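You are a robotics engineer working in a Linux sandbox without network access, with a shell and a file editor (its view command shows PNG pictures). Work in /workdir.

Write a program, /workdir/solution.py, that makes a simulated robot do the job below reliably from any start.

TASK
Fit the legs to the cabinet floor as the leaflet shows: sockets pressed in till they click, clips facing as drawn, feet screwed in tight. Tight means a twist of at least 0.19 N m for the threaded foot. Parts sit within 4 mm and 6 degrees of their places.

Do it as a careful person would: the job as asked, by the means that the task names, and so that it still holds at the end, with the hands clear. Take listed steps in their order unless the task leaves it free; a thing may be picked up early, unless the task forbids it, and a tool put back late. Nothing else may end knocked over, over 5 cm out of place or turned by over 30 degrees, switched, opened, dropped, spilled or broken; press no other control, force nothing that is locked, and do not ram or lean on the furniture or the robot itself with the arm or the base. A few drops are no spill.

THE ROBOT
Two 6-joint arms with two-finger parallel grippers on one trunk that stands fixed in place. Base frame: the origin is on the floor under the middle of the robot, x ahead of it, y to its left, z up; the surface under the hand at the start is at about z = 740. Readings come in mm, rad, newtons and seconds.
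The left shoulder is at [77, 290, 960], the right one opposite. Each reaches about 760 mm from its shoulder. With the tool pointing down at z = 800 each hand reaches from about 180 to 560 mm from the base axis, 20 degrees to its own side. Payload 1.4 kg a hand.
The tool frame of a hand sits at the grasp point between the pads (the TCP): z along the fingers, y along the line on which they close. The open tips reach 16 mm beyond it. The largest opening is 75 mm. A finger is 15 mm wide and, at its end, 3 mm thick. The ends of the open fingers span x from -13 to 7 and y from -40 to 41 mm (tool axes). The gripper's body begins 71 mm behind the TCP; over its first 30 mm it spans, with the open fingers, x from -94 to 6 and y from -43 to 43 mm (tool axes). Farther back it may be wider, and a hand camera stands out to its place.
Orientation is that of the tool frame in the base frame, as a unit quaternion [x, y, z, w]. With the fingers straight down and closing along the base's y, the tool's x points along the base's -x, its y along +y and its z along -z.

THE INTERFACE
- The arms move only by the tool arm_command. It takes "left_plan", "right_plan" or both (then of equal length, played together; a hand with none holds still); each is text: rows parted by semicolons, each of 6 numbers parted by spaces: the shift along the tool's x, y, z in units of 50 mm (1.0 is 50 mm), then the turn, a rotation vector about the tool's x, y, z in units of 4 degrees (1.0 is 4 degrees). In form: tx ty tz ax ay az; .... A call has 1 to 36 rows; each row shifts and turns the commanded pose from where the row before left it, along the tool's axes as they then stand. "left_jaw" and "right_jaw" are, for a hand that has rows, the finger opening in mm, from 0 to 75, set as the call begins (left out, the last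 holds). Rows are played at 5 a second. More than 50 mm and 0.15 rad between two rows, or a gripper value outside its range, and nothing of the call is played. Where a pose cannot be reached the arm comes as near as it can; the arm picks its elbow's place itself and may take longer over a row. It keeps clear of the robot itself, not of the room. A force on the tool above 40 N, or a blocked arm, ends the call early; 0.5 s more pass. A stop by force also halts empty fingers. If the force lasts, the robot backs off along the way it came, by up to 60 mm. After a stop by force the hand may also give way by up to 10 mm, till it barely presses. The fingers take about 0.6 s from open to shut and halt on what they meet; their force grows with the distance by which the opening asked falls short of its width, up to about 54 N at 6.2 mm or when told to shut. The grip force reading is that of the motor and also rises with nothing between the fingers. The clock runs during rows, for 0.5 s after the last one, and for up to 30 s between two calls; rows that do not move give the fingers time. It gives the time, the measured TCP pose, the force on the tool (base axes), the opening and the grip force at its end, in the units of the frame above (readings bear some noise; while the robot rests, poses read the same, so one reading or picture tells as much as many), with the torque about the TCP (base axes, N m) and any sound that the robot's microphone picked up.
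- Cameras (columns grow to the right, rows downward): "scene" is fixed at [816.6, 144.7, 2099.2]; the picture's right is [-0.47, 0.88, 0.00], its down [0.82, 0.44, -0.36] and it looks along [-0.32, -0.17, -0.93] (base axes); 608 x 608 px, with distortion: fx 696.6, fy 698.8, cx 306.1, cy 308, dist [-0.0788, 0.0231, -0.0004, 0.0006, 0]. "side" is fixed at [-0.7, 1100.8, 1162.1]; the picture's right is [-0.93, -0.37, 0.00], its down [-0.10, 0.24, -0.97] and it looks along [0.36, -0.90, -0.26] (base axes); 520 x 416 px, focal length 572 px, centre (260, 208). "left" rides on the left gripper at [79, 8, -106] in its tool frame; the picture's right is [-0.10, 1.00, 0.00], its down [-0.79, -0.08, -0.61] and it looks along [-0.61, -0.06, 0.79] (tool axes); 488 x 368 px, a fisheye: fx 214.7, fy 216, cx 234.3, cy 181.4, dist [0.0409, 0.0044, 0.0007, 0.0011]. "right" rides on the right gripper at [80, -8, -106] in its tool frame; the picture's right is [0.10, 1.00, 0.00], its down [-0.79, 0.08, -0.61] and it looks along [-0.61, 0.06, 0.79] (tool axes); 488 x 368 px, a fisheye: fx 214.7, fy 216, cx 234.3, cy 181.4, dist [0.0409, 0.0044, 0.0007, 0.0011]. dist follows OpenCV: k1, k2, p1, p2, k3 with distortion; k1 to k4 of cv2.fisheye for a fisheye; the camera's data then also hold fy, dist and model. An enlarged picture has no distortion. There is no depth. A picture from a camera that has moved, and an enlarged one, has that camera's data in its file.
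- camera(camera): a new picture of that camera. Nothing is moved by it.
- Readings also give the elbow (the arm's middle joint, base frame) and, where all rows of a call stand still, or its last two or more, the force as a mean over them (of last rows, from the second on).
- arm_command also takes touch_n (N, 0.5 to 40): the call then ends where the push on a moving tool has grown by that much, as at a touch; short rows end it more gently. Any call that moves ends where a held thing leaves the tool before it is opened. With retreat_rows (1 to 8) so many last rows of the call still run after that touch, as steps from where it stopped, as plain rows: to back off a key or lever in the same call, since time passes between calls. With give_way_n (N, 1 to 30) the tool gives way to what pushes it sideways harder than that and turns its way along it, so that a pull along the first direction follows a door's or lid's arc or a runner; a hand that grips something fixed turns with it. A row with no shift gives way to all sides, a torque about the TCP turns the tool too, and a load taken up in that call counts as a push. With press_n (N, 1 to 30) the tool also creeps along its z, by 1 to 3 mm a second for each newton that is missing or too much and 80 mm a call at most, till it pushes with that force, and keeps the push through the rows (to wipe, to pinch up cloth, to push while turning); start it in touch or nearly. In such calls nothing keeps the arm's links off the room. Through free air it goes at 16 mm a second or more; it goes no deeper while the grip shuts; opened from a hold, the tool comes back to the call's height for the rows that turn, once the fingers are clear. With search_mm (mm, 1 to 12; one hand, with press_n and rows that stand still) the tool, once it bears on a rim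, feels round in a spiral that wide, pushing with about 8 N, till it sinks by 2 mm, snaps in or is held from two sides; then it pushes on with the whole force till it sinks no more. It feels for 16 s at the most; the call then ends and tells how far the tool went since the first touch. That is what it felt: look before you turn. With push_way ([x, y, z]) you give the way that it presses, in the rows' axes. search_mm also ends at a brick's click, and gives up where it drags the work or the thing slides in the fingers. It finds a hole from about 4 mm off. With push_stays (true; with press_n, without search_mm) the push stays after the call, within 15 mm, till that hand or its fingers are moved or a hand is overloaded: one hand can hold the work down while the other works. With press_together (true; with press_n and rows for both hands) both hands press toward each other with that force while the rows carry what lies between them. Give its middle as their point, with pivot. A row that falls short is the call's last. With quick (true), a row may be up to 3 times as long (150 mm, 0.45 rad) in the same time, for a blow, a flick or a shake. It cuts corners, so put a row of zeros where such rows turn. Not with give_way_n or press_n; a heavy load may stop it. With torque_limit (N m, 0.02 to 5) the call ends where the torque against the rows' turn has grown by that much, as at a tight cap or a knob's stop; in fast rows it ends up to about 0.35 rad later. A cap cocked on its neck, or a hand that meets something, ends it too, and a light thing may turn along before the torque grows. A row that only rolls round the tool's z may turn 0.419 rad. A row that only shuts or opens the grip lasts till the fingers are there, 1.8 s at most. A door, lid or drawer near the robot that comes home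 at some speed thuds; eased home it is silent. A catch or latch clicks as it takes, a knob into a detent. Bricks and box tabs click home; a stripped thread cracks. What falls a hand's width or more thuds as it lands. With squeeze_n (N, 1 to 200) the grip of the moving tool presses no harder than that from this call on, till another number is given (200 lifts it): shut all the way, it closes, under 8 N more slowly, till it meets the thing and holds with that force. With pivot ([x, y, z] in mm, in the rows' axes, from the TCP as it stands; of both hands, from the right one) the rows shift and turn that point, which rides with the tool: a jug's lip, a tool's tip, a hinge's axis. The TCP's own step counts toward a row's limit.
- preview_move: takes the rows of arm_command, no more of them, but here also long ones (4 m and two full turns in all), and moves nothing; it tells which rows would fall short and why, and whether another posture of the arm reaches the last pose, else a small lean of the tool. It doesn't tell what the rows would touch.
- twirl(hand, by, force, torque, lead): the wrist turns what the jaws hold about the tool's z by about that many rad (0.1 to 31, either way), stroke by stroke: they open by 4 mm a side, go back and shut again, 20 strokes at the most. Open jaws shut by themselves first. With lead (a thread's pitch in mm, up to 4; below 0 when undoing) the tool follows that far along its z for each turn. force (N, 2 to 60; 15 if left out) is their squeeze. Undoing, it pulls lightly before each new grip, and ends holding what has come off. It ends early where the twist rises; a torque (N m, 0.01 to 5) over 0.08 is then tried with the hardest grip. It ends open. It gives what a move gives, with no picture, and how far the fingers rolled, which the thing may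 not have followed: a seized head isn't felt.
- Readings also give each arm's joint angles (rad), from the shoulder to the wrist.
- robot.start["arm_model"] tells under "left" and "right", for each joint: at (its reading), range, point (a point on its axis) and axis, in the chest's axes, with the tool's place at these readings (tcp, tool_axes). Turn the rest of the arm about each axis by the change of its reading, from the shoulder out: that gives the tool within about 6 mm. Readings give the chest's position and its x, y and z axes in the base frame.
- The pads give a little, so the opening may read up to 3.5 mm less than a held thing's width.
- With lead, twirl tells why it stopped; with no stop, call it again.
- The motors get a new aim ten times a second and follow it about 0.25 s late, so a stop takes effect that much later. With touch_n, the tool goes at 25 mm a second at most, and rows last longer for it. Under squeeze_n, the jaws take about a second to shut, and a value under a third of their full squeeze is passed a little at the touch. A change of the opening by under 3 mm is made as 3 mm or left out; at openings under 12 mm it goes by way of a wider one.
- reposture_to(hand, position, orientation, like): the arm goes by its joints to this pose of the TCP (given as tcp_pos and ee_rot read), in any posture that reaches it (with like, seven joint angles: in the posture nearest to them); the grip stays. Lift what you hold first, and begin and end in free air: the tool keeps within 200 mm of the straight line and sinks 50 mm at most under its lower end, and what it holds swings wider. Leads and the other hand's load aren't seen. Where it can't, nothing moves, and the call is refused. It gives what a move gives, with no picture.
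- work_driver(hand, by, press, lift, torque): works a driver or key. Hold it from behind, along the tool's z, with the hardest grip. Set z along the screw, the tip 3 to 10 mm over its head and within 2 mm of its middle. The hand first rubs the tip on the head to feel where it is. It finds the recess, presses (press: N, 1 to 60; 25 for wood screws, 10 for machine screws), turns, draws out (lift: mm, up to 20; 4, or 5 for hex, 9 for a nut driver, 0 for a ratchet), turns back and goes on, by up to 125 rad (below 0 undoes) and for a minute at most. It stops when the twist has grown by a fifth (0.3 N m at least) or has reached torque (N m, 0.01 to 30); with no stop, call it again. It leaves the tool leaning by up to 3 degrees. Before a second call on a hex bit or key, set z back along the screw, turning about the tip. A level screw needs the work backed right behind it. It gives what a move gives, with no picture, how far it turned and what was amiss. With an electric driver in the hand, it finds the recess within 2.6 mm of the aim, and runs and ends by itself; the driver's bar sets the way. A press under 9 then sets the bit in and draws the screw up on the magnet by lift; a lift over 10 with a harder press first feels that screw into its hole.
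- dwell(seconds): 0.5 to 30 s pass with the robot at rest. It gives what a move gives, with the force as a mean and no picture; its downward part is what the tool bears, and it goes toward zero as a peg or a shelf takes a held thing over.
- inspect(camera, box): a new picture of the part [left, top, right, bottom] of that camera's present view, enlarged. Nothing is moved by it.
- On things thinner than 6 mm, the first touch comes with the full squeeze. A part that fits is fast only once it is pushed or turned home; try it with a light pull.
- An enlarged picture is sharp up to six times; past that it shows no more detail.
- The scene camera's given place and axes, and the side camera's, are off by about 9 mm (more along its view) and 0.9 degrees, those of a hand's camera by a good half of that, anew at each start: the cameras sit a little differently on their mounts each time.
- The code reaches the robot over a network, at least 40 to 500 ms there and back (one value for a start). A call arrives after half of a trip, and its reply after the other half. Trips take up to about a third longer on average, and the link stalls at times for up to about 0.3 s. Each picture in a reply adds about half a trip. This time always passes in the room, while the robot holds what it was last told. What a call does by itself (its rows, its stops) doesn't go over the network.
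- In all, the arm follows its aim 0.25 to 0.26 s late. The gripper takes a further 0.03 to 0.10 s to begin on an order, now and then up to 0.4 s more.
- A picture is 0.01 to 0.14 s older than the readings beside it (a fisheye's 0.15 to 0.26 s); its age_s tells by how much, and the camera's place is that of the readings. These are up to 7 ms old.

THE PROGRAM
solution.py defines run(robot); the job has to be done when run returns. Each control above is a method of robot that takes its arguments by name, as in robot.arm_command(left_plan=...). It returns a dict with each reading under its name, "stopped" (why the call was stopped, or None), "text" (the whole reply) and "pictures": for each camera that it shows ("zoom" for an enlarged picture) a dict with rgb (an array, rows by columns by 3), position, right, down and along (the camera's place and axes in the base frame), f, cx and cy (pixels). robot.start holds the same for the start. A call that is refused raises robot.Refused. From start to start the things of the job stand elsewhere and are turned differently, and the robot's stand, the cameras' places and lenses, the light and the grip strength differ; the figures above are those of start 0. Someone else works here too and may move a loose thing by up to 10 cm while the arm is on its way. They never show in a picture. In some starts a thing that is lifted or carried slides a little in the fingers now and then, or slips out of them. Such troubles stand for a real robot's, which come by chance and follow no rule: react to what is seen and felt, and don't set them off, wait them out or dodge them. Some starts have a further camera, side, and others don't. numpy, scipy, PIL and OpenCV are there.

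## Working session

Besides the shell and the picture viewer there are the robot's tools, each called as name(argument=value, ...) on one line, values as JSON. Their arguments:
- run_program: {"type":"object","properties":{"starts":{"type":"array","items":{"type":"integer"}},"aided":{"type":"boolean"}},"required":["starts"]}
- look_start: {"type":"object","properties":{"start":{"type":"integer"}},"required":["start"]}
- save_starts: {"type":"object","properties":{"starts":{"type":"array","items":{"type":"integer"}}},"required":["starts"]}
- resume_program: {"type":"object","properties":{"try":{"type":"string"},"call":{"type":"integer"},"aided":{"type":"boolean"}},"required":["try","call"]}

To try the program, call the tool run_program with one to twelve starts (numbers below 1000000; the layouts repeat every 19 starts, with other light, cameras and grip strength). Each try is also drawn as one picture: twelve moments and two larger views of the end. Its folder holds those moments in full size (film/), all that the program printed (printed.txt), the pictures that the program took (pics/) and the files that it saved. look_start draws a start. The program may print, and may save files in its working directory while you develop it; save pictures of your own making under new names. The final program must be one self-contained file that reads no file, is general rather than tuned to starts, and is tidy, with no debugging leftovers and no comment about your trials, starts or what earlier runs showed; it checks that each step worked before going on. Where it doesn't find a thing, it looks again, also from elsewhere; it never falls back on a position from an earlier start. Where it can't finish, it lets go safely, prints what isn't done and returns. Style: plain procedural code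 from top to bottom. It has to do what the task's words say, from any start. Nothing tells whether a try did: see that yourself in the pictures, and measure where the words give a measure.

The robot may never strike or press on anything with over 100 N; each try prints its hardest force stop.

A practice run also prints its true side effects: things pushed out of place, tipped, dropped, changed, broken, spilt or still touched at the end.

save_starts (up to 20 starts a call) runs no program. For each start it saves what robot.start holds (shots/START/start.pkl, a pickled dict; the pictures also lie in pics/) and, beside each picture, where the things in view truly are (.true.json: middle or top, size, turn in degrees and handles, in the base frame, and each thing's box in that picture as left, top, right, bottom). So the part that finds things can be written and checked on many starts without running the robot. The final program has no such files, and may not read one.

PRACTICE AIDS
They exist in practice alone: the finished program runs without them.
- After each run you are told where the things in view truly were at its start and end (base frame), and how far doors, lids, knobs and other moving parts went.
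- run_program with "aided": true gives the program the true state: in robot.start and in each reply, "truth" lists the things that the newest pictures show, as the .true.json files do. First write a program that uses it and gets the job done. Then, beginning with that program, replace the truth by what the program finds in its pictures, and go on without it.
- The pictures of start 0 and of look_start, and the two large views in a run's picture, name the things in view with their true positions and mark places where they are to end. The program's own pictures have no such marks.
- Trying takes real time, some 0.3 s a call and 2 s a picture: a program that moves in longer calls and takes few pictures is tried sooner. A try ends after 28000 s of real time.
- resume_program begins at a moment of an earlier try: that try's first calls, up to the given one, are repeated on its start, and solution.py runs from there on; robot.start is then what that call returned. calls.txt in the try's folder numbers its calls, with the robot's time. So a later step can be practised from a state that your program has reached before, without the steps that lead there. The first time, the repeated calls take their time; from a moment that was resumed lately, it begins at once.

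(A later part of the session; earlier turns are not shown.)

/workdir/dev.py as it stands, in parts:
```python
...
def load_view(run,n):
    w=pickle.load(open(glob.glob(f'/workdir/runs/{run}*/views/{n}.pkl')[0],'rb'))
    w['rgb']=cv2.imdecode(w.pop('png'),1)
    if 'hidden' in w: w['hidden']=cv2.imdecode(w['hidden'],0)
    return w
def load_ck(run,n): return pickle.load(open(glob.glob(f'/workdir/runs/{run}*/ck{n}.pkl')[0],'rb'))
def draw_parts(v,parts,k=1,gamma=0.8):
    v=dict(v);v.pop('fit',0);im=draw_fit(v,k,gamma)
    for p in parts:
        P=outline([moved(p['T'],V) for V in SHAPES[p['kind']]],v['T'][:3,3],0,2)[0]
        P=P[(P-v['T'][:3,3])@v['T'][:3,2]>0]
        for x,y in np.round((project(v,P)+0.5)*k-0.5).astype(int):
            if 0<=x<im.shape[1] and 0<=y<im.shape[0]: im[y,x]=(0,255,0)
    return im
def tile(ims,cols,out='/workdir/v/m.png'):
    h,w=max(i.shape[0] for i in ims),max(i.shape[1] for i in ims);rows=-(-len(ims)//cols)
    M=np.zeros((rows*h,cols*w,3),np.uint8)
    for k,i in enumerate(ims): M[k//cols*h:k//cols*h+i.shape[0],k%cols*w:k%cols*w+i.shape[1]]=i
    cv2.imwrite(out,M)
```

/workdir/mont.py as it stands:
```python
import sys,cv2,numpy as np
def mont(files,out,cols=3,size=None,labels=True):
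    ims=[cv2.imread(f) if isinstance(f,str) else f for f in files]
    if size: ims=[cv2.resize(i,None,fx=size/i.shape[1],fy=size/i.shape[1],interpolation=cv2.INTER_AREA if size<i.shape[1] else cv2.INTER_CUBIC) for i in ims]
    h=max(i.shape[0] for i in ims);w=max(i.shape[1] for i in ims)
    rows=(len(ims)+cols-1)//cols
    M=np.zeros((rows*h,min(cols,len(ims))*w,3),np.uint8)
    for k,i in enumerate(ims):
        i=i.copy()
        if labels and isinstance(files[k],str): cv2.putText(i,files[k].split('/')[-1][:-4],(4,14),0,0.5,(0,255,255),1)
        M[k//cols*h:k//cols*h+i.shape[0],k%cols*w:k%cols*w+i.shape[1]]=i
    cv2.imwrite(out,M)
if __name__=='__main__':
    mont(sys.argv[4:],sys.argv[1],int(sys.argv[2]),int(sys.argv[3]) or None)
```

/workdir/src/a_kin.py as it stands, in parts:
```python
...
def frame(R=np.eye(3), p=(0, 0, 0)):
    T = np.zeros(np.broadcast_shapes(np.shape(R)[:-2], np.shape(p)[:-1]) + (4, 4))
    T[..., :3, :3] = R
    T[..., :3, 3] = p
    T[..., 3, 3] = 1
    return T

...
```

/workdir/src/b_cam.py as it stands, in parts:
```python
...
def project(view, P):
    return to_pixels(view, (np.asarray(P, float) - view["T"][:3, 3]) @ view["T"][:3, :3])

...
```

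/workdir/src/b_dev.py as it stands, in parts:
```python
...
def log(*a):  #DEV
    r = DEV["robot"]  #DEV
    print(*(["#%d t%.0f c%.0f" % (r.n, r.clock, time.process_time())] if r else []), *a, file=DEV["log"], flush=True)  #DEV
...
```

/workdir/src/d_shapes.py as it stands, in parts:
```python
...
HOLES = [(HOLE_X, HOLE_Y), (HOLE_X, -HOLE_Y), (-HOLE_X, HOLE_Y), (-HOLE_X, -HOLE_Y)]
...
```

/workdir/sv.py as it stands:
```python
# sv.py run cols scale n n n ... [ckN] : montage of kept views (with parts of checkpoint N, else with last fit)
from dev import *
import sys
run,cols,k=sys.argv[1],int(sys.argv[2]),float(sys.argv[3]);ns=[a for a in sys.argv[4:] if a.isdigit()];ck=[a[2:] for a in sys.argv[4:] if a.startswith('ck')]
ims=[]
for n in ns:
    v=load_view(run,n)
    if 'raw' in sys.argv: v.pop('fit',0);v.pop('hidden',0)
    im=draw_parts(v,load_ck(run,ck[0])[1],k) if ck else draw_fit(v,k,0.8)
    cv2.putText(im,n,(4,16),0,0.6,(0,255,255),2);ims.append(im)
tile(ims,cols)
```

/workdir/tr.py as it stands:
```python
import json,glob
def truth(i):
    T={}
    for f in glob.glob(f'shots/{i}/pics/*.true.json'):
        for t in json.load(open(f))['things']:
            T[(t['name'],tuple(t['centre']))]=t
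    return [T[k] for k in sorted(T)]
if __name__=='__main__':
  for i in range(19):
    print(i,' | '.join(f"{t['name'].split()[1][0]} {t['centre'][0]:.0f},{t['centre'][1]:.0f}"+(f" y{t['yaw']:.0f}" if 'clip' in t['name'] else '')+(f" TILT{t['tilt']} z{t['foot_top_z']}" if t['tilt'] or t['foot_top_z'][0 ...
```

View /workdir/runs/029_start14/film.png

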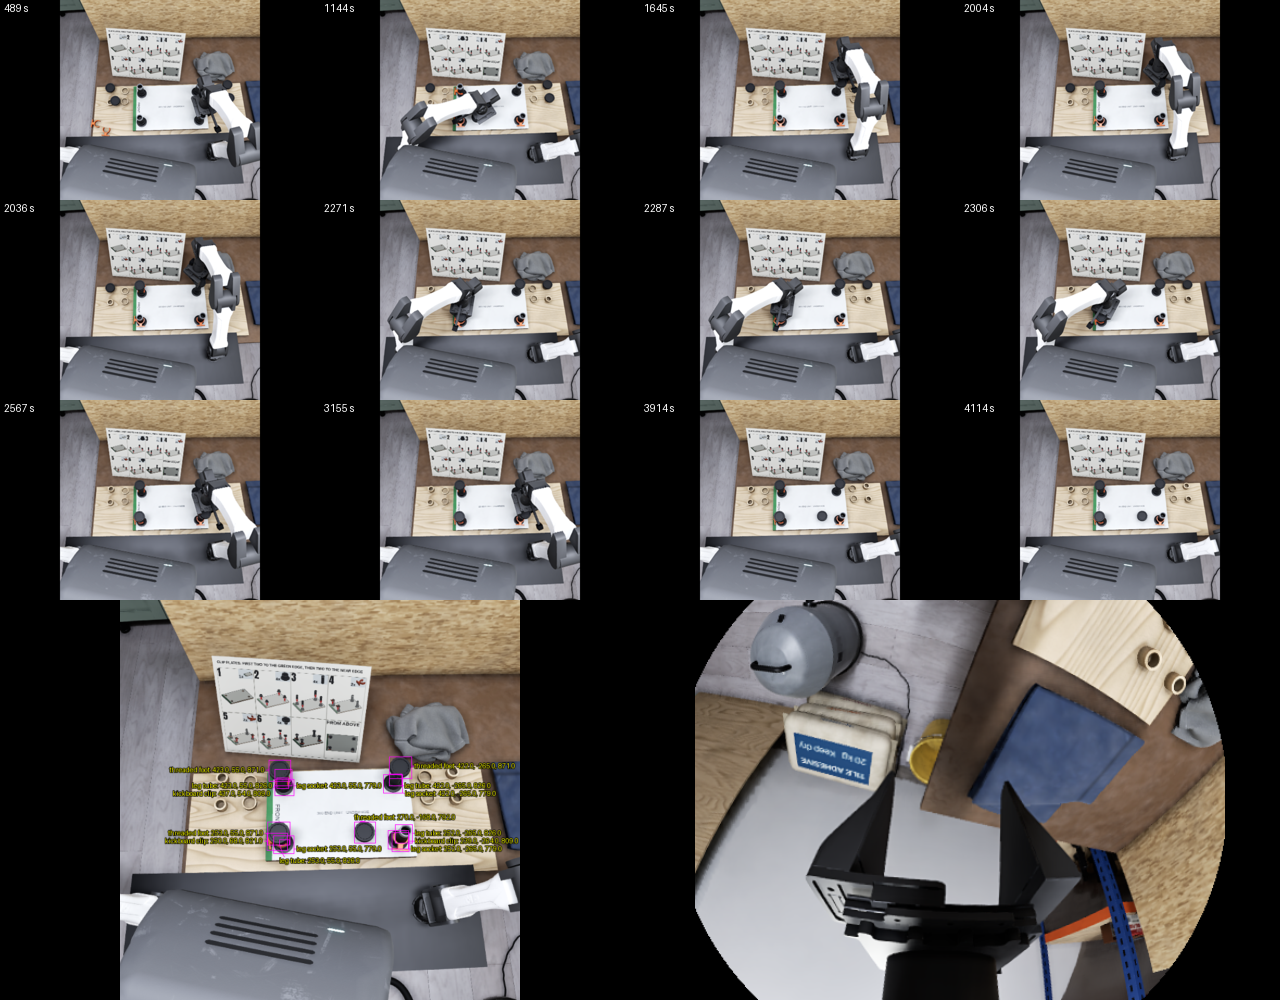

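```bash
cd /workdir; awk -F'[# ]' '$2>=257 && $2<=361' runs/029_start14/log.txt | grep -v "  look" | sed -E 's/ t[0-9]+ c[0-9]+ +/ /; s/ Q \[[^]]*\]//' | cut -c1-165 | head -90
```

```text
#257 CHECKPOINT 257 done 8
#257 plan 6.4
#257 MOVE ('clip', (85.0, 160.0), 0, 90) left [-85. 421. 759.] pitch 5 w 40.4 
#262 refit (-1.7 0.2 0.2 | -0.0 0.0 1.6) 0.56
#262 truth refit clip [-85. 425. 759.] est-truth [-0.2 -1.6  0.2] tilt 0/0.0 yaw 175.0/175.7 [752.0, 766.0]
#264 refit (-0.2 0.4 0.2 | -0.0 0.0 2.0) 0.40
#264 truth refit clip [-85. 425. 759.] est-truth [-1.  -1.8  0.4] tilt 0/0.0 yaw 175.0/177.7 [752.0, 766.0]
#265 settle 1.4 [ 7.  0. -3. -2.  2. -4.]
#266 down -0.1 l [-87.2 412.9 771.3] F [0.1, -0.52, 2.59] w 56.9  
#268 shut l [-88.3 413.1 770.3] F [1.42, -0.64, 4.65] w 40.3  
#271 held (1.5 0.2 0.6 | -0.1 -4.5 3.6) 45 134 9 sd (0.5 0.2 1.1 | 0.6 1.1 1.0)
#271 truth held clip [ 88. 176. 909.] est-truth [-2.2 -4.4 -0.8] tilt 1/0.5 yaw 166.0/179.5 [902.0, 917.0]
#271 lean (0.0 0.0 0.0 | -1.1 0.4 0.0) 17 20 top [0.66 1.86] sd [0.61 0.69]
#271 truth lean tube [ 85. 160. 827.] est-truth [ 0.   0.  -0.5] tilt 0/0.0 yaw -139.0 [774.0, 879.0]
#273 settle 2.2 [-5. -6. -1. -7. -1. -3.]
#274 settle 0.7 [ 2. -3.  4.  1.  4.  3.]
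#275 truth hover clip [ 88. 176. 892.] est-truth [-2.  -4.2 -1.6] tilt 1/0.2 yaw 167.0/180.0 [884.0, 899.0]
#275 lean (0.0 0.0 0.0 | -1.0 0.2 0.0) 24 28 top [0.43 1.74] sd [0.59 0.63]
#275 truth lean tube [ 85. 160. 827.] est-truth [ 0.2  0.8 -0.5] tilt 0/1.0 yaw -139.0 [774.0, 879.0]
#276 settle 0.1 [-1. -4. -6. -8.  2.  3.]
#277 enter 9.3 l [ 91.7 160.5 894.3] F [4.43, -4.03, 9.13] w 39.5  
#281 held (1.5 -0.2 2.1 | 0.0 -2.1 4.7) 45 135 9 sd (0.4 0.2 1.0 | 0.6 1.1 0.9)
#281 truth held clip [ 86. 179. 912.] est-truth [-2.  -4.8 -1.1] tilt 1/0.4 yaw 167.0/-179.8 [905.0, 919.0]
#281 lean (0.0 0.0 0.0 | -0.8 0.2 0.0) 19 22 top [0.31 1.47] sd [0.62 0.66]
#281 truth lean tube [ 85. 160. 826.] est-truth [0.1 0.7 0.5] tilt 0/0.9 yaw -138.0 [774.0, 879.0]
#283 settle 0.7 [1. 3. 2. 0. 3. 0.]
#284 truth hover clip [ 88. 177. 894.] est-truth [-2.5 -4.5 -1.7] tilt 1/0.2 yaw 167.0/-180.0 [886.0, 901.0]
#284 lean (0.0 0.0 0.0 | -1.0 0.3 0.0) 27 29 top [0.56 1.81] sd [0.59 0.61]
#284 truth lean tube [ 85. 160. 826.] est-truth [0.3 0.8 0.5] tilt 0/1.1 yaw -138.0 [774.0, 879.0]
#285 enter 9.3 l [ 91.  160.  894.2] F [2.96, -1.98, 8.06] w 39.5  
#289 held (1.6 -0.3 1.3 | 0.0 -2.1 4.2) 45 141 9 sd (0.4 0.2 1.1 | 0.6 1.0 0.8)
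#289 truth held clip [ 88. 178. 913.] est-truth [-2.4 -5.  -1.2] tilt 0/0.5 yaw 167.0/179.9 [906.0, 920.0]
#289 lean (0.0 0.0 0.0 | -0.8 0.5 0.0) 16 19 top [0.81 1.44] sd [0.62 0.75]
#289 truth lean tube [ 85. 160. 826.] est-truth [0.3 0.8 0.5] tilt 0/1.1 yaw -136.0 [774.0, 879.0]
#291 settle 0.6 [-1.  4.  0.  2. -0.  3.]
#292 truth hover clip [ 87. 177. 894.] est-truth [-2.2 -4.1 -1.3] tilt 1/0.1 yaw 167.0/-180.0 [886.0, 901.0]
#292 lean (0.0 0.0 0.0 | -1.1 0.3 0.0) 26 28 top [0.48 1.88] sd [0.59 0.61]
#292 truth lean tube [ 85. 160. 826.] est-truth [0.2 0.9 0.5] tilt 0/1.1 yaw -136.0 [774.0, 879.0]
#293 enter 9.1 l [ 91.2 158.6 894.1] F [4.69, -2.8, 9.52] w 39.5  
#297 held (1.7 -0.3 1.0 | 0.0 -2.0 4.0) 41 134 9 sd (0.5 0.2 1.2 | 0.6 1.1 1.1)
#297 truth held clip [ 86. 178. 913.] est-truth [-1.7 -4.6 -1.3] tilt 1/0.3 yaw 167.0/180.0 [906.0, 920.0]
#297 lean (0.0 0.0 0.0 | -0.9 0.2 0.0) 16 20 top [0.41 1.49] sd [0.62 0.66]
#297 truth lean tube [ 85. 160. 826.] est-truth [0.2 0.9 0.5] tilt 0/1.1 yaw -137.0 [774.0, 879.0]
#299 settle 0.9 [ 1. -1.  2. -2. -0. -2.]
#300 truth hover clip [ 88. 178. 892.] est-truth [-1.9 -4.7 -0.9] tilt 1/0.0 yaw 167.0/179.9 [885.0, 900.0]
#300 lean (-0.0 0.0 0.0 | -1.0 0.3 0.0) 23 29 top [0.46 1.7 ] sd [0.6  0.63]
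#300 truth lean tube [ 85. 160. 826.] est-truth [0.2 0.8 0.5] tilt 0/1.0 yaw -137.0 [774.0, 879.0]
#301 settle 2.8 [-4. -0. -3.  4. -0.  0.]
#302 settle 1.5 [ 1.  2. -6.  1. -1.  2.]
#303 settle 1.1 [-1. -1.  7.  4. -1.  2.]
#304 settle 1.3 [ 2.  1. -0. -4.  1.  2.]
#305 enter 8.9 l [ 92.  161.3 893.9] F [3.45, -3.69, 8.76] w 39.5  
#309 held (4.3 0.7 -1.5 | -0.1 -3.8 11.8) 136 232 9 sd (0.3 0.1 0.7 | 0.5 0.6 0.3)
#309 truth held clip [-82.  79. 817.] est-truth [ 0.1 -1.3  0.7] tilt 1/3.5 yaw -133.0/-131.9 [810.0, 825.0]
#312 settle 1.5 [-2. -3.  4. -3.  5. -4.]
#313 set down l [-67.2  64.9 787.8] F [0.3, -0.03, 5.31] w 39.5  
#318 refit (0.9 1.5 -0.1 | 0.0 0.0 -1.6) 0.63
#318 truth refit clip [-80.  72. 777.] est-truth [ 0.2 -0.6 -0.1] tilt 0/0.0 yaw -121.0/-121.6 [770.0, 784.0]
#318 CHECKPOINT 318 done 8
#318 plan 5.9
#318 MOVE ('clip', (85.0, 160.0), 0, 90) left [-76.  69. 777.] pitch 5 w 40.4 
#320 refit (-0.2 -0.2 0.1 | -0.0 0.0 0.6) 0.65
#320 truth refit clip [-80.  72. 777.] est-truth [ 0.5 -0.6 -0. ] tilt 0/0.0 yaw -121.0/-121.0 [770.0, 784.0]
#322 refit (0.2 -0.1 -0.1 | -0.0 0.0 0.5) 0.56
#322 truth refit clip [-80.  72. 777.] est-truth [ 0.4 -0.5 -0.1] tilt 0/0.0 yaw -121.0/-120.6 [770.0, 784.0]
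#323 settle 0.5 [ 1.  0. -4. -4. -0.  3.]
#324 down -0.2 l [-71.   66.9 788.7] F [-0.51, -0.37, 1.86] w 56.4  
#326 shut l [-70.1  67.5 788.4] F [-0.29, 0.03, 3.78] w 40.6  
#329 held (0.6 0.1 1.5 | -0.2 -4.9 -1.7) 84 140 9 sd (0.3 0.2 0.9 | 0.6 0.8 0.4)
#329 truth held clip [ 84. 173. 911.] est-truth [ 0.8 -2.3 -3. ] tilt 0/4.8 yaw -179.0/-178.3 [904.0, 919.0]
#329 lean (0.0 0.0 0.0 | -1.0 0.1 0.0) 21 25 top [0.14 1.69] sd [0.62 0.62]
#329 truth lean tube [ 85. 160. 827.] est-truth [ 0.1  0.8 -0.5] tilt 0/1.0 yaw -136.0 [774.0, 879.0]
#331 settle 0.9 [ 1.  2. -5. -1.  2. -3.]
#332 truth hover clip [ 84. 176. 894.] est-truth [ 0.4 -2.1 -3.9] tilt 5/0.3 yaw 179.0/179.9 [885.0, 903.0]
#332 lean (-0.0 0.0 0.0 | -0.9 0.3 0.0) 23 23 top [0.47 1.47] sd [0.6  0.61]
#332 truth lean tube [ 85. 160. 827.] est-truth [ 0.2  0.7 -0.5] tilt 0/0.9 yaw -136.0 [774.0, 879.0]
#333 settle 0.7 [-1. -9. 13.  8.  0.  3.]
#334 enter -2.4 l [ 86.1 162.  884.6] F [1.35, -1.48, 1.57] w 40.6  
#335 seat -1.2 l [ 84.8 161.1 818.9] F [0.78, 0.29, 2.31] w 40.6  
#339 truth DONE clip [ 85. 176. 808.] est-truth [ 0. -5. -1.] tilt 8/0.0 yaw 180.0/-180.0 [797.0, 818.0]
#339 CHECKPOINT 339 done 9
#339 plan 5.5
#339 MOVE ('clip', (-85.0, 160.0), 0, 90) left [-128.  361.  759.] pitch 5 w 40.4 
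#341 refit (0.0 0.1 0.1 | 0.0 -0.0 0.4) 0.57
#341 truth refit clip [-133.  361.  759.] est-truth [0.7 0.6 0.1] tilt 0/0.0 yaw -96.0/-95.7 [752.0, 766.0]
#343 refit (0.1 0.3 0.3 | -0.0 0.0 -0.4) 0.57
#343 truth refit clip [-133.  361.  759.] est-truth [0.6 0.3 0.4] tilt 0/0.0 yaw -96.0/-96.1 [752.0, 766.0]
#344 settle 0.9 [-2.  5.  2.  4. -3.  1.]
#345 down -0.1 l [-121.7  360.5  771.3] F [0.2, 0.29, 2.32] w 57.7  
#347 shut l [-122.9  360.8  770.6] F [-0.11, 0.46, 4.53] w 40.8  
```

```bash
cd /workdir && python3 sv.py 029_start14 3 1.3 271 275 309 329 332 339
```

```text
(no output)
```

View /workdir/v/m.png

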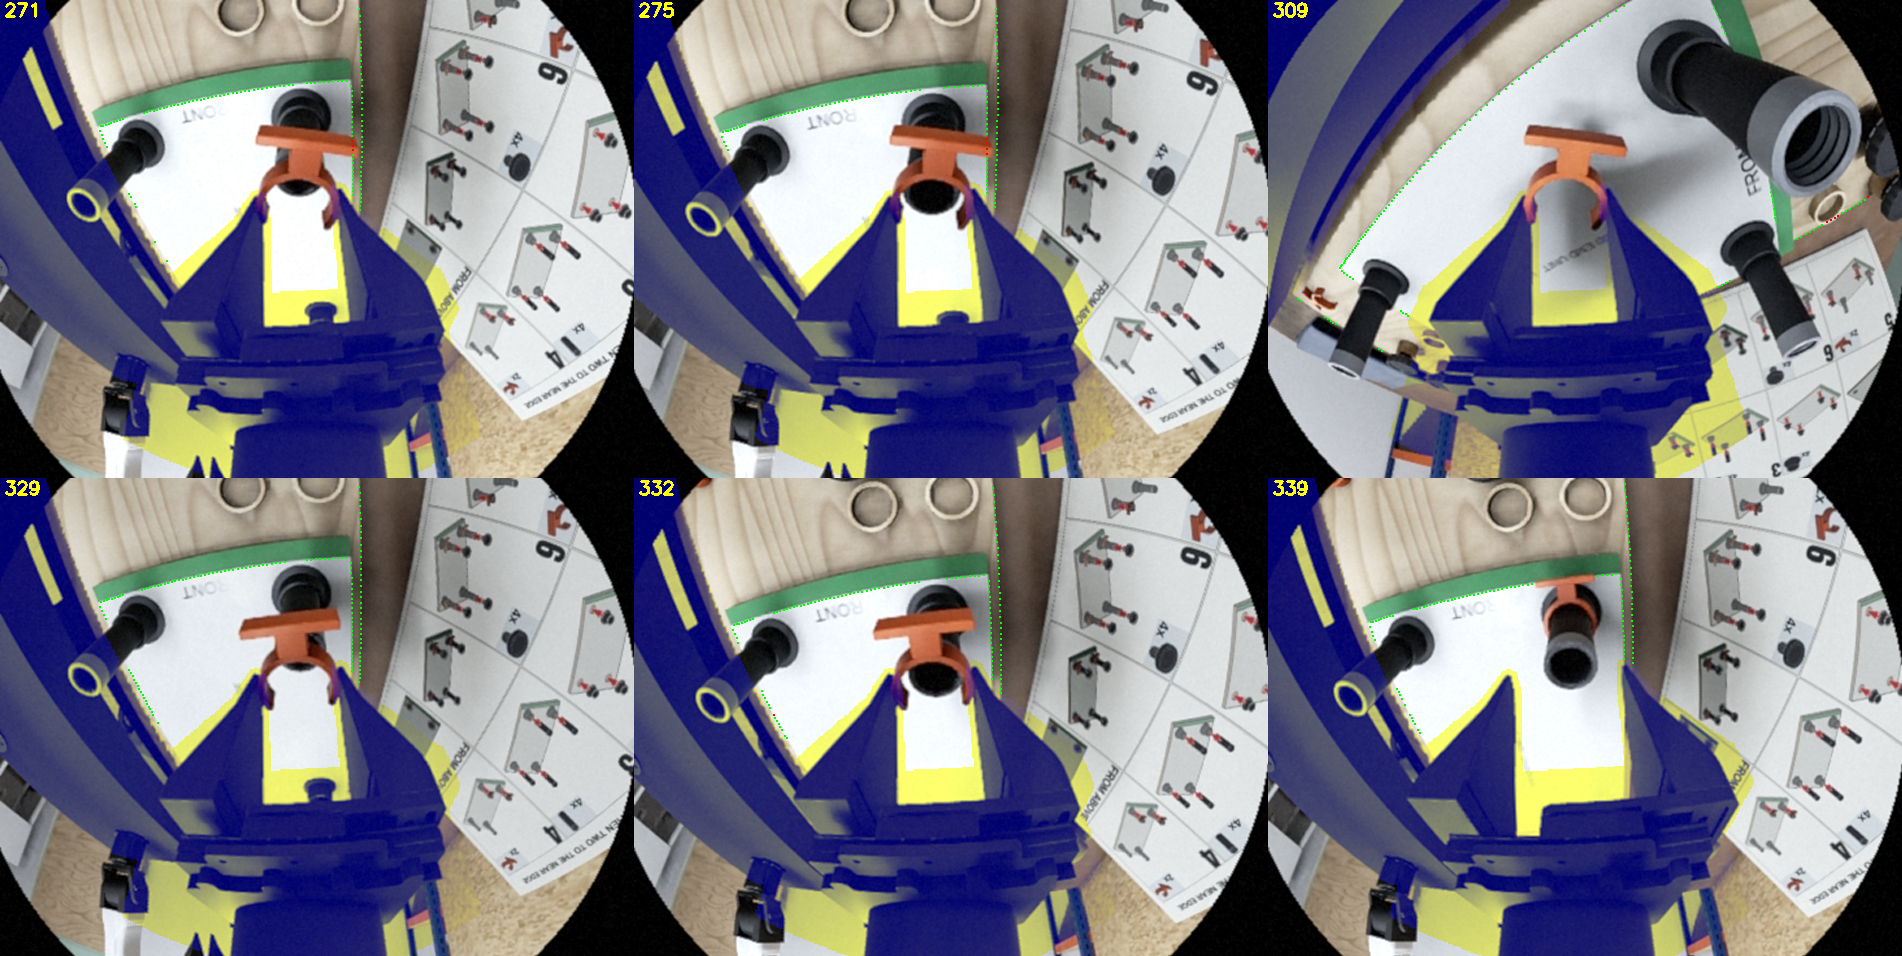

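```bash
cd /workdir && ls runs/029_start14/views | sed 's/.pkl//' | sort -n | awk '$1>339 && $1<450' | paste -sd' '; cat > /tmp/crop.py <<'E'
import sys;sys.path.insert(0,'/workdir')
from dev import *
def crop(run,n,at,k=6,half=36,parts=()):
    v=load_view(run,n);v.pop('hidden',0);v.pop('fit',0)
    im=draw_parts(v,parts,k,0.7);c=((project(v,at)+0.5)*k).astype(int);h=half*k
    im=cv2.copyMakeBorder(im,h,h,h,h,0)[max(c[1],0):c[1]+2*h,max(c[0],0):c[0]+2*h].copy();cv2.putText(im,str(n),(4,16),0,0.6,(0,255,255),2);return im
if __name__=='__main__':
    parts=[p for p in load_ck('029_start14',412)[1] if p['kind']=='clip']
    tile([crop('029_start14',n,[*h,807],parts=parts) for n,h in [(339,HOLES[0]),(361,HOLES[2]),(361,HOLES[0]),(384,HOLES[2]),(412,HOLES[3]),(350,HOLES[0])]],3)
E
python3 /tmp/crop.py; grep -n "clip" runs/022*/printed.txt | cut -c1-220 | tail -22
```

```text
341 343 350 353 361 365 367 374 378 384 386 388 402 405 412 416 418 425 428 434 437 445 448
4:   clip (array([ -96., -159.,  822.]), 0, -90.0, [815.0, 830.0]) tube (array([ -84., -159.,  827.]), 0, -87.0)
6:   clip (array([ -96., -159.,  817.]), 0, -89.0, [810.0, 824.0]) tube (array([ -84., -159.,  826.]), 0, -88.0)
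8:   clip (array([ -96., -159.,  813.]), 0, -89.0, [806.0, 820.0]) tube (array([ -84., -159.,  826.]), 0, -88.0)
10:   clip (array([ -96., -160.,  809.]), 0, -90.0, [802.0, 816.0]) tube (array([ -84., -159.,  826.]), 0, -88.0)
12:   clip (array([ -97., -160.,  807.]), 0, -90.0, [800.0, 814.0]) tube (array([ -84., -159.,  826.]), 0, -88.0)
14:   clip (array([ -97., -160.,  807.]), 0, -90.0, [800.0, 814.0]) tube (array([ -84., -159.,  826.]), 0, -88.0)
15:   clip (array([ -97., -160.,  807.]), 0, -90.0, [800.0, 814.0]) tube (array([ -84., -159.,  826.]), 0, -88.0)
18:   clip (array([ -97., -160.,  807.]), 0, -90.0, [800.0, 814.0]) tube (array([ -84., -159.,  826.]), 0, -88.0)
20:   clip (array([ -97., -160.,  807.]), 0, -90.0, [800.0, 814.0]) tube (array([ -84., -159.,  826.]), 0, -88.0)
22:   clip (array([ -97., -160.,  807.]), 0, -90.0, [800.0, 814.0]) tube (array([ -84., -159.,  826.]), 0, -88.0)
24:   clip (array([ -97., -160.,  807.]), 0, -90.0, [800.0, 814.0]) tube (array([ -84., -159.,  826.]), 0, -88.0)
26:   clip (array([ -97., -160.,  807.]), 0, -90.0, [800.0, 814.0]) tube (array([ -84., -159.,  826.]), 0, -88.0)
27:   clip (array([ -97., -160.,  807.]), 0, -90.0, [800.0, 814.0]) tube (array([ -84., -159.,  826.]), 0, -88.0)
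28:   clip (array([ -97., -160.,  807.]), 0, -90.0, [800.0, 814.0]) tube (array([ -84., -159.,  826.]), 0, -88.0)
```

View /workdir/v/m.png

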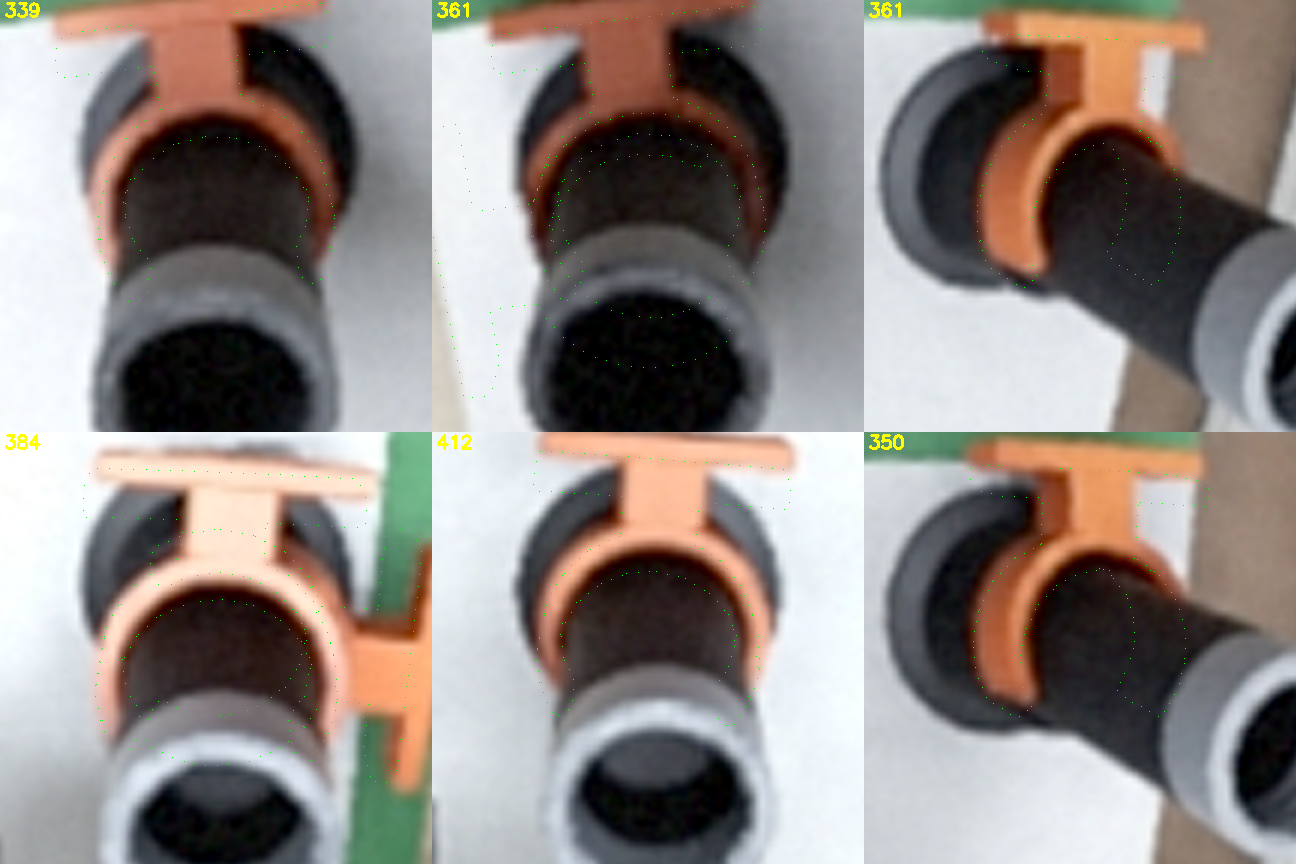

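```bash
cd /workdir
awk -F'[# ]' '$2>=412 && $2<=472' runs/029_start14/log.txt | grep -v -E "  look|refit|lean \(|settle" | sed -E 's/ t[0-9]+ c[0-9]+ +/ /; s/ Q \[[^]]*\]//' | cut -c1-135 | head -30; echo; awk -F'[# ]' '$2>=1314 && $2<=1375' runs/029_start14/log.txt | grep -E "enter|seat|hover|truth lean" | sed -E 's/ t[0-9]+ c[0-9]+ +/ /; s/ Q \[[^]]*\]//' | cut -c1-135 | head -30
```

```text
#412 truth DONE clip [-101. -160.  807.] est-truth [5. 0. 0.] tilt 3/0.0 yaw -90.0/-90.0 [799.0, 815.0]
#412 CHECKPOINT 412 done 12
#412 plan 5.7
#412 MOVE ('foot', (85.0, 160.0), 0, 0) left [ 39. 311. 774.] pitch 10 w 55.4 
#420 down 0.2 l [ 38.  312.3 790.6] F [-0.27, -0.74, 2.67] w 72.8  
#422 shut l [ 38.1 312.5 790.5] F [-1.33, -1.09, 4.86] w 54.3  
#425 held (-1.8 -0.3 2.7 | 0.0 -1.7 0.0) 101 107 1 sd (0.2 0.2 0.3 | 0.5 0.4 0.7)
#425 truth held foot [ -6. 163. 929.] est-truth [ 2.7 -2.3 -2.9] tilt 0/1.4 yaw -67.0 [907.0, 951.0]
#425 truth lean tube [ 85. 160. 826.] est-truth [0.2 0.7 0.5] tilt 0/0.9 yaw -135.0 [774.0, 879.0]
#428 truth hover foot [ 83. 163. 907.] est-truth [ 2.  -2.  -2.7] tilt 2/0.2 yaw -67.0 [884.0, 931.0]
#428 truth lean tube [ 85. 160. 826.] est-truth [-0.6  0.2  0.5] tilt 0/0.8 yaw -135.0 [774.0, 879.0]
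#430 enter 8.8 l [ 80.1 164.  917.2] F [6.27, -3.45, 4.07] w 54.3  
#434 held (-0.0 -0.1 0.0 | -0.1 0.0 -0.0) 102 105 1 sd (0.2 0.2 0.4 | 0.5 0.4 0.7)
#434 truth held foot [ -7. 163. 930.] est-truth [ 2.2 -2.1 -3.2] tilt 2/0.4 yaw -67.0 [907.0, 953.0]
#434 truth lean tube [ 85. 160. 826.] est-truth [-0.6  0.2  0.5] tilt 0/0.8 yaw -135.0 [774.0, 879.0]
#437 truth hover foot [ 82. 164. 907.] est-truth [ 1.6 -2.6 -2.9] tilt 2/0.3 yaw -67.0 [884.0, 930.0]
#437 truth lean tube [ 85. 160. 826.] est-truth [-0.6  0.2  0.5] tilt 0/0.8 yaw -135.0 [774.0, 879.0]
#441 enter 8.2 l [ 79.3 163.6 916.7] F [4.91, -2.7, 9.81] w 54.3  
#445 held (0.0 -0.0 -0.0 | -0.0 -0.1 -0.0) 102 105 1 sd (0.2 0.2 0.4 | 0.5 0.4 0.7)
#445 truth held foot [ -8. 165. 929.] est-truth [ 2.3 -2.7 -3. ] tilt 2/0.1 yaw -68.0 [906.0, 952.0]
#445 truth lean tube [ 85. 160. 826.] est-truth [-0.6  0.2  0.5] tilt 0/0.8 yaw -135.0 [774.0, 879.0]
#448 truth hover foot [ 81. 163. 908.] est-truth [ 2.5 -2.6 -2.5] tilt 2/0.2 yaw -68.0 [885.0, 932.0]
#448 truth lean tube [ 85. 160. 826.] est-truth [-0.6  0.2  0.5] tilt 0/0.8 yaw -135.0 [774.0, 879.0]
#449 enter 8.5 l [ 79.6 163.4 917. ] F [6.89, -3.67, 4.15] w 54.3  
#453 held (-0.0 0.0 0.0 | -0.1 0.1 -0.0) 100 104 1 sd (0.2 0.2 0.4 | 0.5 0.4 0.7)
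#453 truth held foot [ -8. 147. 931.] est-truth [ 2.7 -2.1 -2.4] tilt 2/0.2 yaw -56.0 [908.0, 955.0]
#453 truth lean tube [ 85. 160. 826.] est-truth [-0.6  0.2  0.5] tilt 0/0.8 yaw -135.0 [774.0, 879.0]
#456 truth hover foot [ 80. 162. 910.] est-truth [ 2.7 -1.5 -3.3] tilt 2/0.2 yaw -56.0 [886.0, 933.0]
#456 truth lean tube [ 85. 160. 826.] est-truth [-0.2 -0.2  0.5] tilt 0/0.3 yaw -135.0 [774.0, 879.0]
#460 enter 7.8 l [ 80.5 162.5 916.3] F [4.26, -3.71, 10.07] w 54.3  

#1325 truth lean tube [ -83. -160.  826.] est-truth [-3.8  0.3  0.5] tilt 0/2.3 yaw -69.0 [774.0, 879.0]
#1329 truth hover foot [ -90. -159.  908.] est-truth [ 1.5  0.8 -2.3] tilt 1/0.2 yaw -80.0 [886.0, 931.0]
#1329 truth lean tube [ -83. -160.  826.] est-truth [-3.8  0.3  0.5] tilt 0/2.3 yaw -69.0 [774.0, 879.0]
#1333 enter 8.8 r [ -93.  -160.8  916.3] F [0.69, 1.52, 11.98] w 54.9  
#1337 truth lean tube [ -83. -160.  826.] est-truth [-3.8  0.3  0.5] tilt 0/2.3 yaw -68.0 [774.0, 879.0]
#1340 truth hover foot [ -91. -160.  908.] est-truth [ 1.9  1.  -2.5] tilt 2/0.2 yaw -80.0 [886.0, 931.0]
#1340 truth lean tube [ -83. -160.  826.] est-truth [-1.7  0.3  0.5] tilt 0/0.5 yaw -68.0 [774.0, 879.0]
#1343 enter 8.4 r [ -89.  -160.6  916. ] F [1.34, 1.38, 11.21] w 54.9  
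#1347 truth lean tube [ -83. -160.  826.] est-truth [-1.9  0.4  0.5] tilt 0/0.4 yaw -68.0 [774.0, 879.0]
#1352 truth hover foot [ -86. -160.  908.] est-truth [ 2.1  0.9 -2.7] tilt 1/0.2 yaw -80.0 [885.0, 931.0]
#1352 truth lean tube [ -83. -160.  826.] est-truth [-1.7  0.3  0.5] tilt 0/0.4 yaw -68.0 [774.0, 879.0]
#1353 enter 8.4 r [ -89.2 -160.3  916. ] F [1.69, 1.2, 12.9] w 54.9  
#1357 truth lean tube [ -83. -160.  826.] est-truth [-1.8  0.3  0.5] tilt 0/0.4 yaw -69.0 [774.0, 879.0]
#1361 truth hover foot [ -86. -161.  908.] est-truth [ 1.6  1.  -3.3] tilt 2/0.2 yaw -80.0 [884.0, 931.0]
#1361 truth lean tube [ -83. -160.  826.] est-truth [-1.9  0.3  0.5] tilt 0/0.4 yaw -69.0 [774.0, 879.0]
#1362 enter 8.3 r [ -88.7 -161.   915.9] F [1.38, 0.37, 11.42] w 54.9  
```

```bash
cd /workdir && cat > tight.py <<'E'
# tight.py run a b : compact view of screwing log
import sys,re,glob
L=open(glob.glob(f'/workdir/runs/{sys.argv[1]}*/log.txt')[0]).read().split('\n');a,b=int(sys.argv[2]),int(sys.argv[3])
out=[]
for l in L:
    m=re.match(r'#(\d+) t\d+ c\d+ +(.*)',l)
    if not m or not a<=int(m[1])<=b: continue
    t=m[2]
    if re.match('turn|tight|lean [lr]',t):
        g=re.match(r'(.*?) [lr] (\[.*?\]) F (\[.*?\]) Q \[.*?, .*?, (.*?)\] w (\S+)(.*)',t);out.append('%s %s %s F%s Qz %s %s'%(m[1],g[1],g[2],[round(x) for x in eval(g[3])],g[4],'BLK' if 'blocked' in g[6] else g[6][:30]))
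    elif t.startswith('truth') and out and re.match('truth (turn|tight| |after)',t):
        g=re.search(r'(foot|tube|clip|socket) (\[.*?\]).*tilt (\d+)/.*yaw (-?\d+).*?\[(\d+)',t)
        if g: out[-1]+=' | %s %s t%s y%s'%(g[1][0],g[5] if g[1] in('foot','socket') else '',g[3],g[4])
print('\n'.join(out))
E
python3 tight.py 029_start14 1019 1252
```

```text
1026 turn [  85.6 -162.5  884.4] F[4, 1, 15] Qz 0.03    | f 859 t1 y142 | t  t1 y-73
1033 turn [  86.9 -163.2  886.5] F[4, 0, 16] Qz 0.02    | f 857 t1 y-19 | t  t1 y-82
1040 turn [  86.3 -162.6  886.5] F[2, 0, 16] Qz 0.02    | f 855 t1 y-179 | t  t1 y-91
1047 turn [  86.3 -162.7  887.2] F[3, 0, 16] Qz 0.05    | f 854 t1 y21 | t  t1 y-100
1054 turn [  86.8 -161.8  887.1] F[3, 0, 17] Qz 0.03    | f 852 t0 y-140 | t  t0 y-110
1061 turn [  86.7 -162.4  887. ] F[3, 0, 16] Qz 0.05    | f 850 t1 y60 | t  t1 y-119
1068 turn [  86.3 -162.5  888.2] F[3, 0, 16] Qz 0.04    | f 849 t1 y-100 | t  t1 y-129
1075 turn [  86.5 -163.1  888.9] F[3, 0, 17] Qz 0.04    | f 848 t1 y100 | t  t1 y75
1081 lean [  92.5 -161.5  882.7] F[-6, 2, 36] Qz 0.02   
1082 tight [  93.2 -161.9  882.7] F[-7, 2, 36] Qz 0.33    | f 846 t4 y92 | t  t4 y70
1084 tight [  94.4 -162.6  882.8] F[-6, 0, 36] Qz 0.4    | f 846 t5 y82 | t  t5 y66
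1086 tight [  94.2 -163.1  882.6] F[-6, 0, 36] Qz 0.41    | f 847 t5 y72 | t  t5 y58
1088 tight [  94.1 -163.6  882.6] F[-6, 0, 36] Qz 0.37    | f 847 t4 y62 | t  t4 y51
1095 lean [  91.4 -164.9  883.6] F[-7, 2, 35] Qz 0.1   
1096 tight [  92.4 -164.9  883.6] F[-6, 1, 36] Qz 0.41    | f 846 t5 y53 | t  t5 y43
1098 tight [  92.7 -164.7  883.7] F[-7, 2, 37] Qz 0.45    | f 846 t5 y43 | t  t5 y33
1100 tight [  92.6 -164.7  884.1] F[-8, 1, 37] Qz 0.51    | f 846 t5 y33 | t  t5 y26
1102 tight [  93.1 -165.   883.9] F[-8, 1, 37] Qz 0.45    | f 846 t5 y23 | t  t5 y18
1109 lean [  92.2 -165.2  883.7] F[-8, 2, 36] Qz 0.13   
1110 tight [  92.9 -165.2  883.6] F[-6, 1, 35] Qz 0.49    | f 846 t5 y13 | t  t5 y8
1112 tight [  93.3 -165.   883.8] F[-7, 1, 36] Qz 0.49    | f 846 t5 y3 | t  t5 y-2
1114 tight [  92.8 -165.1  883.9] F[-6, 2, 36] Qz 0.42    | f 846 t5 y-8 | t  t5 y-12
1116 tight [  93.1 -165.4  884. ] F[-7, 2, 36] Qz 0.48    | f 846 t5 y-17 | t  t5 y-22 | s 759 t0 y-56 | t  t0 y-25 | f 849 t0 y-20
1155 turn [-83.9 158.6 885.3] F[2, -3, 15] Qz 0.03    | f 859 t1 y73 | t  t1 y-126
1162 turn [-83.8 157.2 884.2] F[2, -3, 15] Qz 0.05    | f 857 t1 y-87 | t  t1 y-136
1169 turn [-82.6 157.2 883.6] F[1, -3, 15] Qz 0.04    | f 855 t0 y112 | t  t0 y-146
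1176 turn [-82.8 157.5 884.4] F[1, -2, 14] Qz 0.05    | f 854 t1 y-48 | t  t1 y-155
1183 turn [-83.3 158.3 883.8] F[1, -3, 15] Qz 0.01    | f 852 t1 y152 | t  t1 y-164
1190 turn [-82.5 157.7 884. ] F[1, -3, 15] Qz 0.08    | f 850 t1 y-8 | t  t1 y-173
1197 turn [-83.1 157.1 882.9] F[2, -3, 15] Qz 0.05    | f 849 t1 y-168 | t  t1 y176
1204 turn [-83.5 157.6 885.2] F[1, -3, 16] Qz 0.07    | f 848 t1 y31 | t  t1 y20
1210 lean [-82.  154.6 880.2] F[-2, 4, 34] Qz -0.03   
1211 tight [-81.7 153.3 880.6] F[-3, 3, 32] Qz 0.27    | f 846 t5 y22 | t  t5 y17
1213 tight [-81.6 153.  880.5] F[-2, 3, 32] Qz 0.31    | f 847 t5 y13 | t  t5 y12
1215 tight [-81.3 152.6 880.6] F[-2, 2, 33] Qz 0.35    | f 847 t5 y3 | t  t5 y6
1217 tight [-81.  151.7 880.4] F[-3, 3, 32] Qz 0.29    | f 846 t5 y-7 | t  t5 y-3
1224 lean [-82.4 152.1 879.5] F[-3, 3, 33] Qz -0.02   
1225 tight [-82.2 151.5 879.6] F[-3, 4, 34] Qz 0.35    | f 846 t6 y-17 | t  t5 y-11
1227 tight [-81.4 151.  879.8] F[-2, 3, 32] Qz 0.39    | f 846 t6 y-26 | t  t5 y-17
1229 tight [-80.5 150.5 880.2] F[-2, 6, 32] Qz 0.36    | f 846 t5 y-36 | t  t5 y-27
1231 tight [-81.5 151.  879.8] F[-1, 3, 32] Qz 0.37    | f 846 t5 y-46 | t  t5 y-37
1238 lean [-82.1 151.8 879.9] F[-2, 4, 34] Qz -0.03   
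1239 tight [-81.9 151.5 880. ] F[-2, 3, 33] Qz 0.38    | f 845 t6 y-57 | t  t6 y-46
1241 tight [-81.8 151.  880.3] F[-2, 3, 33] Qz 0.37    | f 846 t6 y-66 | t  t6 y-55
1243 tight [-81.2 150.5 880.7] F[-3, 3, 33] Qz 0.39    | f 846 t6 y-76 | t  t6 y-65
1245 tight [-81.1 150.2 880.8] F[-4, 4, 34] Qz 0.36    | f 846 t6 y-87 | t  t6 y-76 | s 759 t0 y-102 | t  t0 y-78 | f 849 t0 y-89 | c  t0 y-171 | c  t0 y142
```

```bash
cd /workdir && python3 tight.py 029_start14 694 812 | cut -c1-150 | sed -n '7,14p;22,30p'; grep -E "truth (held|hover) foot" runs/029_start14/log.txt | awk 'NR%9==1' | cut -c1-130 | head -14
cat > /tmp/c2.py <<'E'
import sys;sys.path.insert(0,'/tmp');sys.path.insert(0,'/workdir')
from crop import *
P=lambda x,y,z:[{'kind':'foot','T':frame(p=[x,y,z-22])}]
tile([crop('029_start14',n,p,5,62,P(*p)) for n,p in [(425,(-6,163,929)),(428,(83,163,907)),(418,(39,311,774))]],3)
E
python3 /tmp/c2.py
```

```text
742 turn [ 83.5 159.2 885.5] F[3, -3, 16] Qz 0.04    | f 848 t2 y-109 | t  t2 y150
749 turn [ 84.1 159.1 886.8] F[3, -2, 16] Qz 0.08    | f 848 t2 y91 | t  t2 y4
755 lean [ 85.2 156.  887.2] F[4, -4, 8] Qz -0.01 BLK
757 tight [ 87.4 152.6 887.6] F[6, -4, 7] Qz -0.11 BLK | f 847 t4 y84 | t  t4 y0
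760 tight [ 87.7 151.5 887.4] F[5, -2, 7] Qz -0.18 BLK | f 846 t5 y78 | t  t5 y-2
763 tight [ 88.  151.2 887.2] F[5, -3, 8] Qz -0.13 BLK | f 846 t5 y72 | t  t5 y-4
766 tight [ 88.3 151.3 887.2] F[3, -1, 8] Qz -0.18 BLK | f 846 t5 y66 | t  t5 y-7
774 lean [ 88.3 154.5 890.8] F[6, -2, 8] Qz 0.05 BLK
801 tight [ 89.5 149.1 889.4] F[5, -3, 9] Qz -0.17 BLK | f 846 t6 y-5 | t  t6 y-72
804 tight [ 89.5 148.6 889.3] F[3, 0, 7] Qz -0.2 BLK | f 846 t6 y-11 | t  t6 y-77 | s 759 t0 y9 | t  t0 y-96 | f 849 t0 y-30 | c  t16 y87
#425 t792 c7    truth held foot [ -6. 163. 929.] est-truth [ 2.7 -2.3 -2.9] tilt 0/1.4 yaw -67.0 [907.0, 951.0]
#484 t888 c10    truth held foot [ -5. 162. 929.] est-truth [ 2.  -1.8 -2.8] tilt 0/1.8 yaw -68.0 [907.0, 951.0]
#540 t975 c13    truth held foot [ -5. 161. 928.] est-truth [ 2.  -2.6 -2.6] tilt 0/1.9 yaw -69.0 [906.0, 950.0]
#604 t1085 c15    truth held foot [ -6. 161. 930.] est-truth [ 2.5 -1.8 -2.3] tilt 0/1.6 yaw -69.0 [908.0, 952.0]
#660 t1175 c19    truth held foot [ -5. 162. 930.] est-truth [ 2.6 -2.1 -2.4] tilt 0/1.8 yaw -69.0 [908.0, 952.0]
#837 t1528 c22    truth hover foot [  81. -160.  909.] est-truth [ 2.7  1.1 -2.7] tilt 1/0.1 yaw -45.0 [886.0, 932.0]
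#896 t1624 c24    truth hover foot [  82. -160.  909.] est-truth [ 1.6  1.2 -2.3] tilt 1/0.1 yaw -58.0 [886.0, 932.0]
#957 t1726 c27    truth hover foot [  82. -161.  909.] est-truth [ 2.4  1.4 -2.5] tilt 1/0.2 yaw -58.0 [886.0, 932.0]
#1012 t1812 c30    truth hover foot [  82. -161.  909.] est-truth [ 1.8  1.8 -3. ] tilt 1/0.4 yaw -59.0 [886.0, 931.0]
#1296 t2392 c35    truth held foot [ -87. -115.  928.] est-truth [ 1.4  1.5 -2.9] tilt 2/0.3 yaw -80.0 [905.0, 951.0]
#1357 t2492 c37    truth held foot [ -87. -119.  927.] est-truth [ 1.5  1.6 -3.1] tilt 2/0.2 yaw -80.0 [904.0, 950.0]
#1412 t2576 c40    truth held foot [ -87. -117.  928.] est-truth [ 1.2  0.9 -2.5] tilt 2/0.2 yaw -80.0 [906.0, 951.0]
#1468 t2663 c42    truth held foot [ -87. -118.  929.] est-truth [ 0.8  1.6 -3.2] tilt 2/0.1 yaw -80.0 [906.0, 952.0]
#1526 t2755 c45    truth held foot [ -89. -116.  927.] est-truth [ 1.4  0.9 -2.7] tilt 2/0.5 yaw -81.0 [904.0, 950.0]
```

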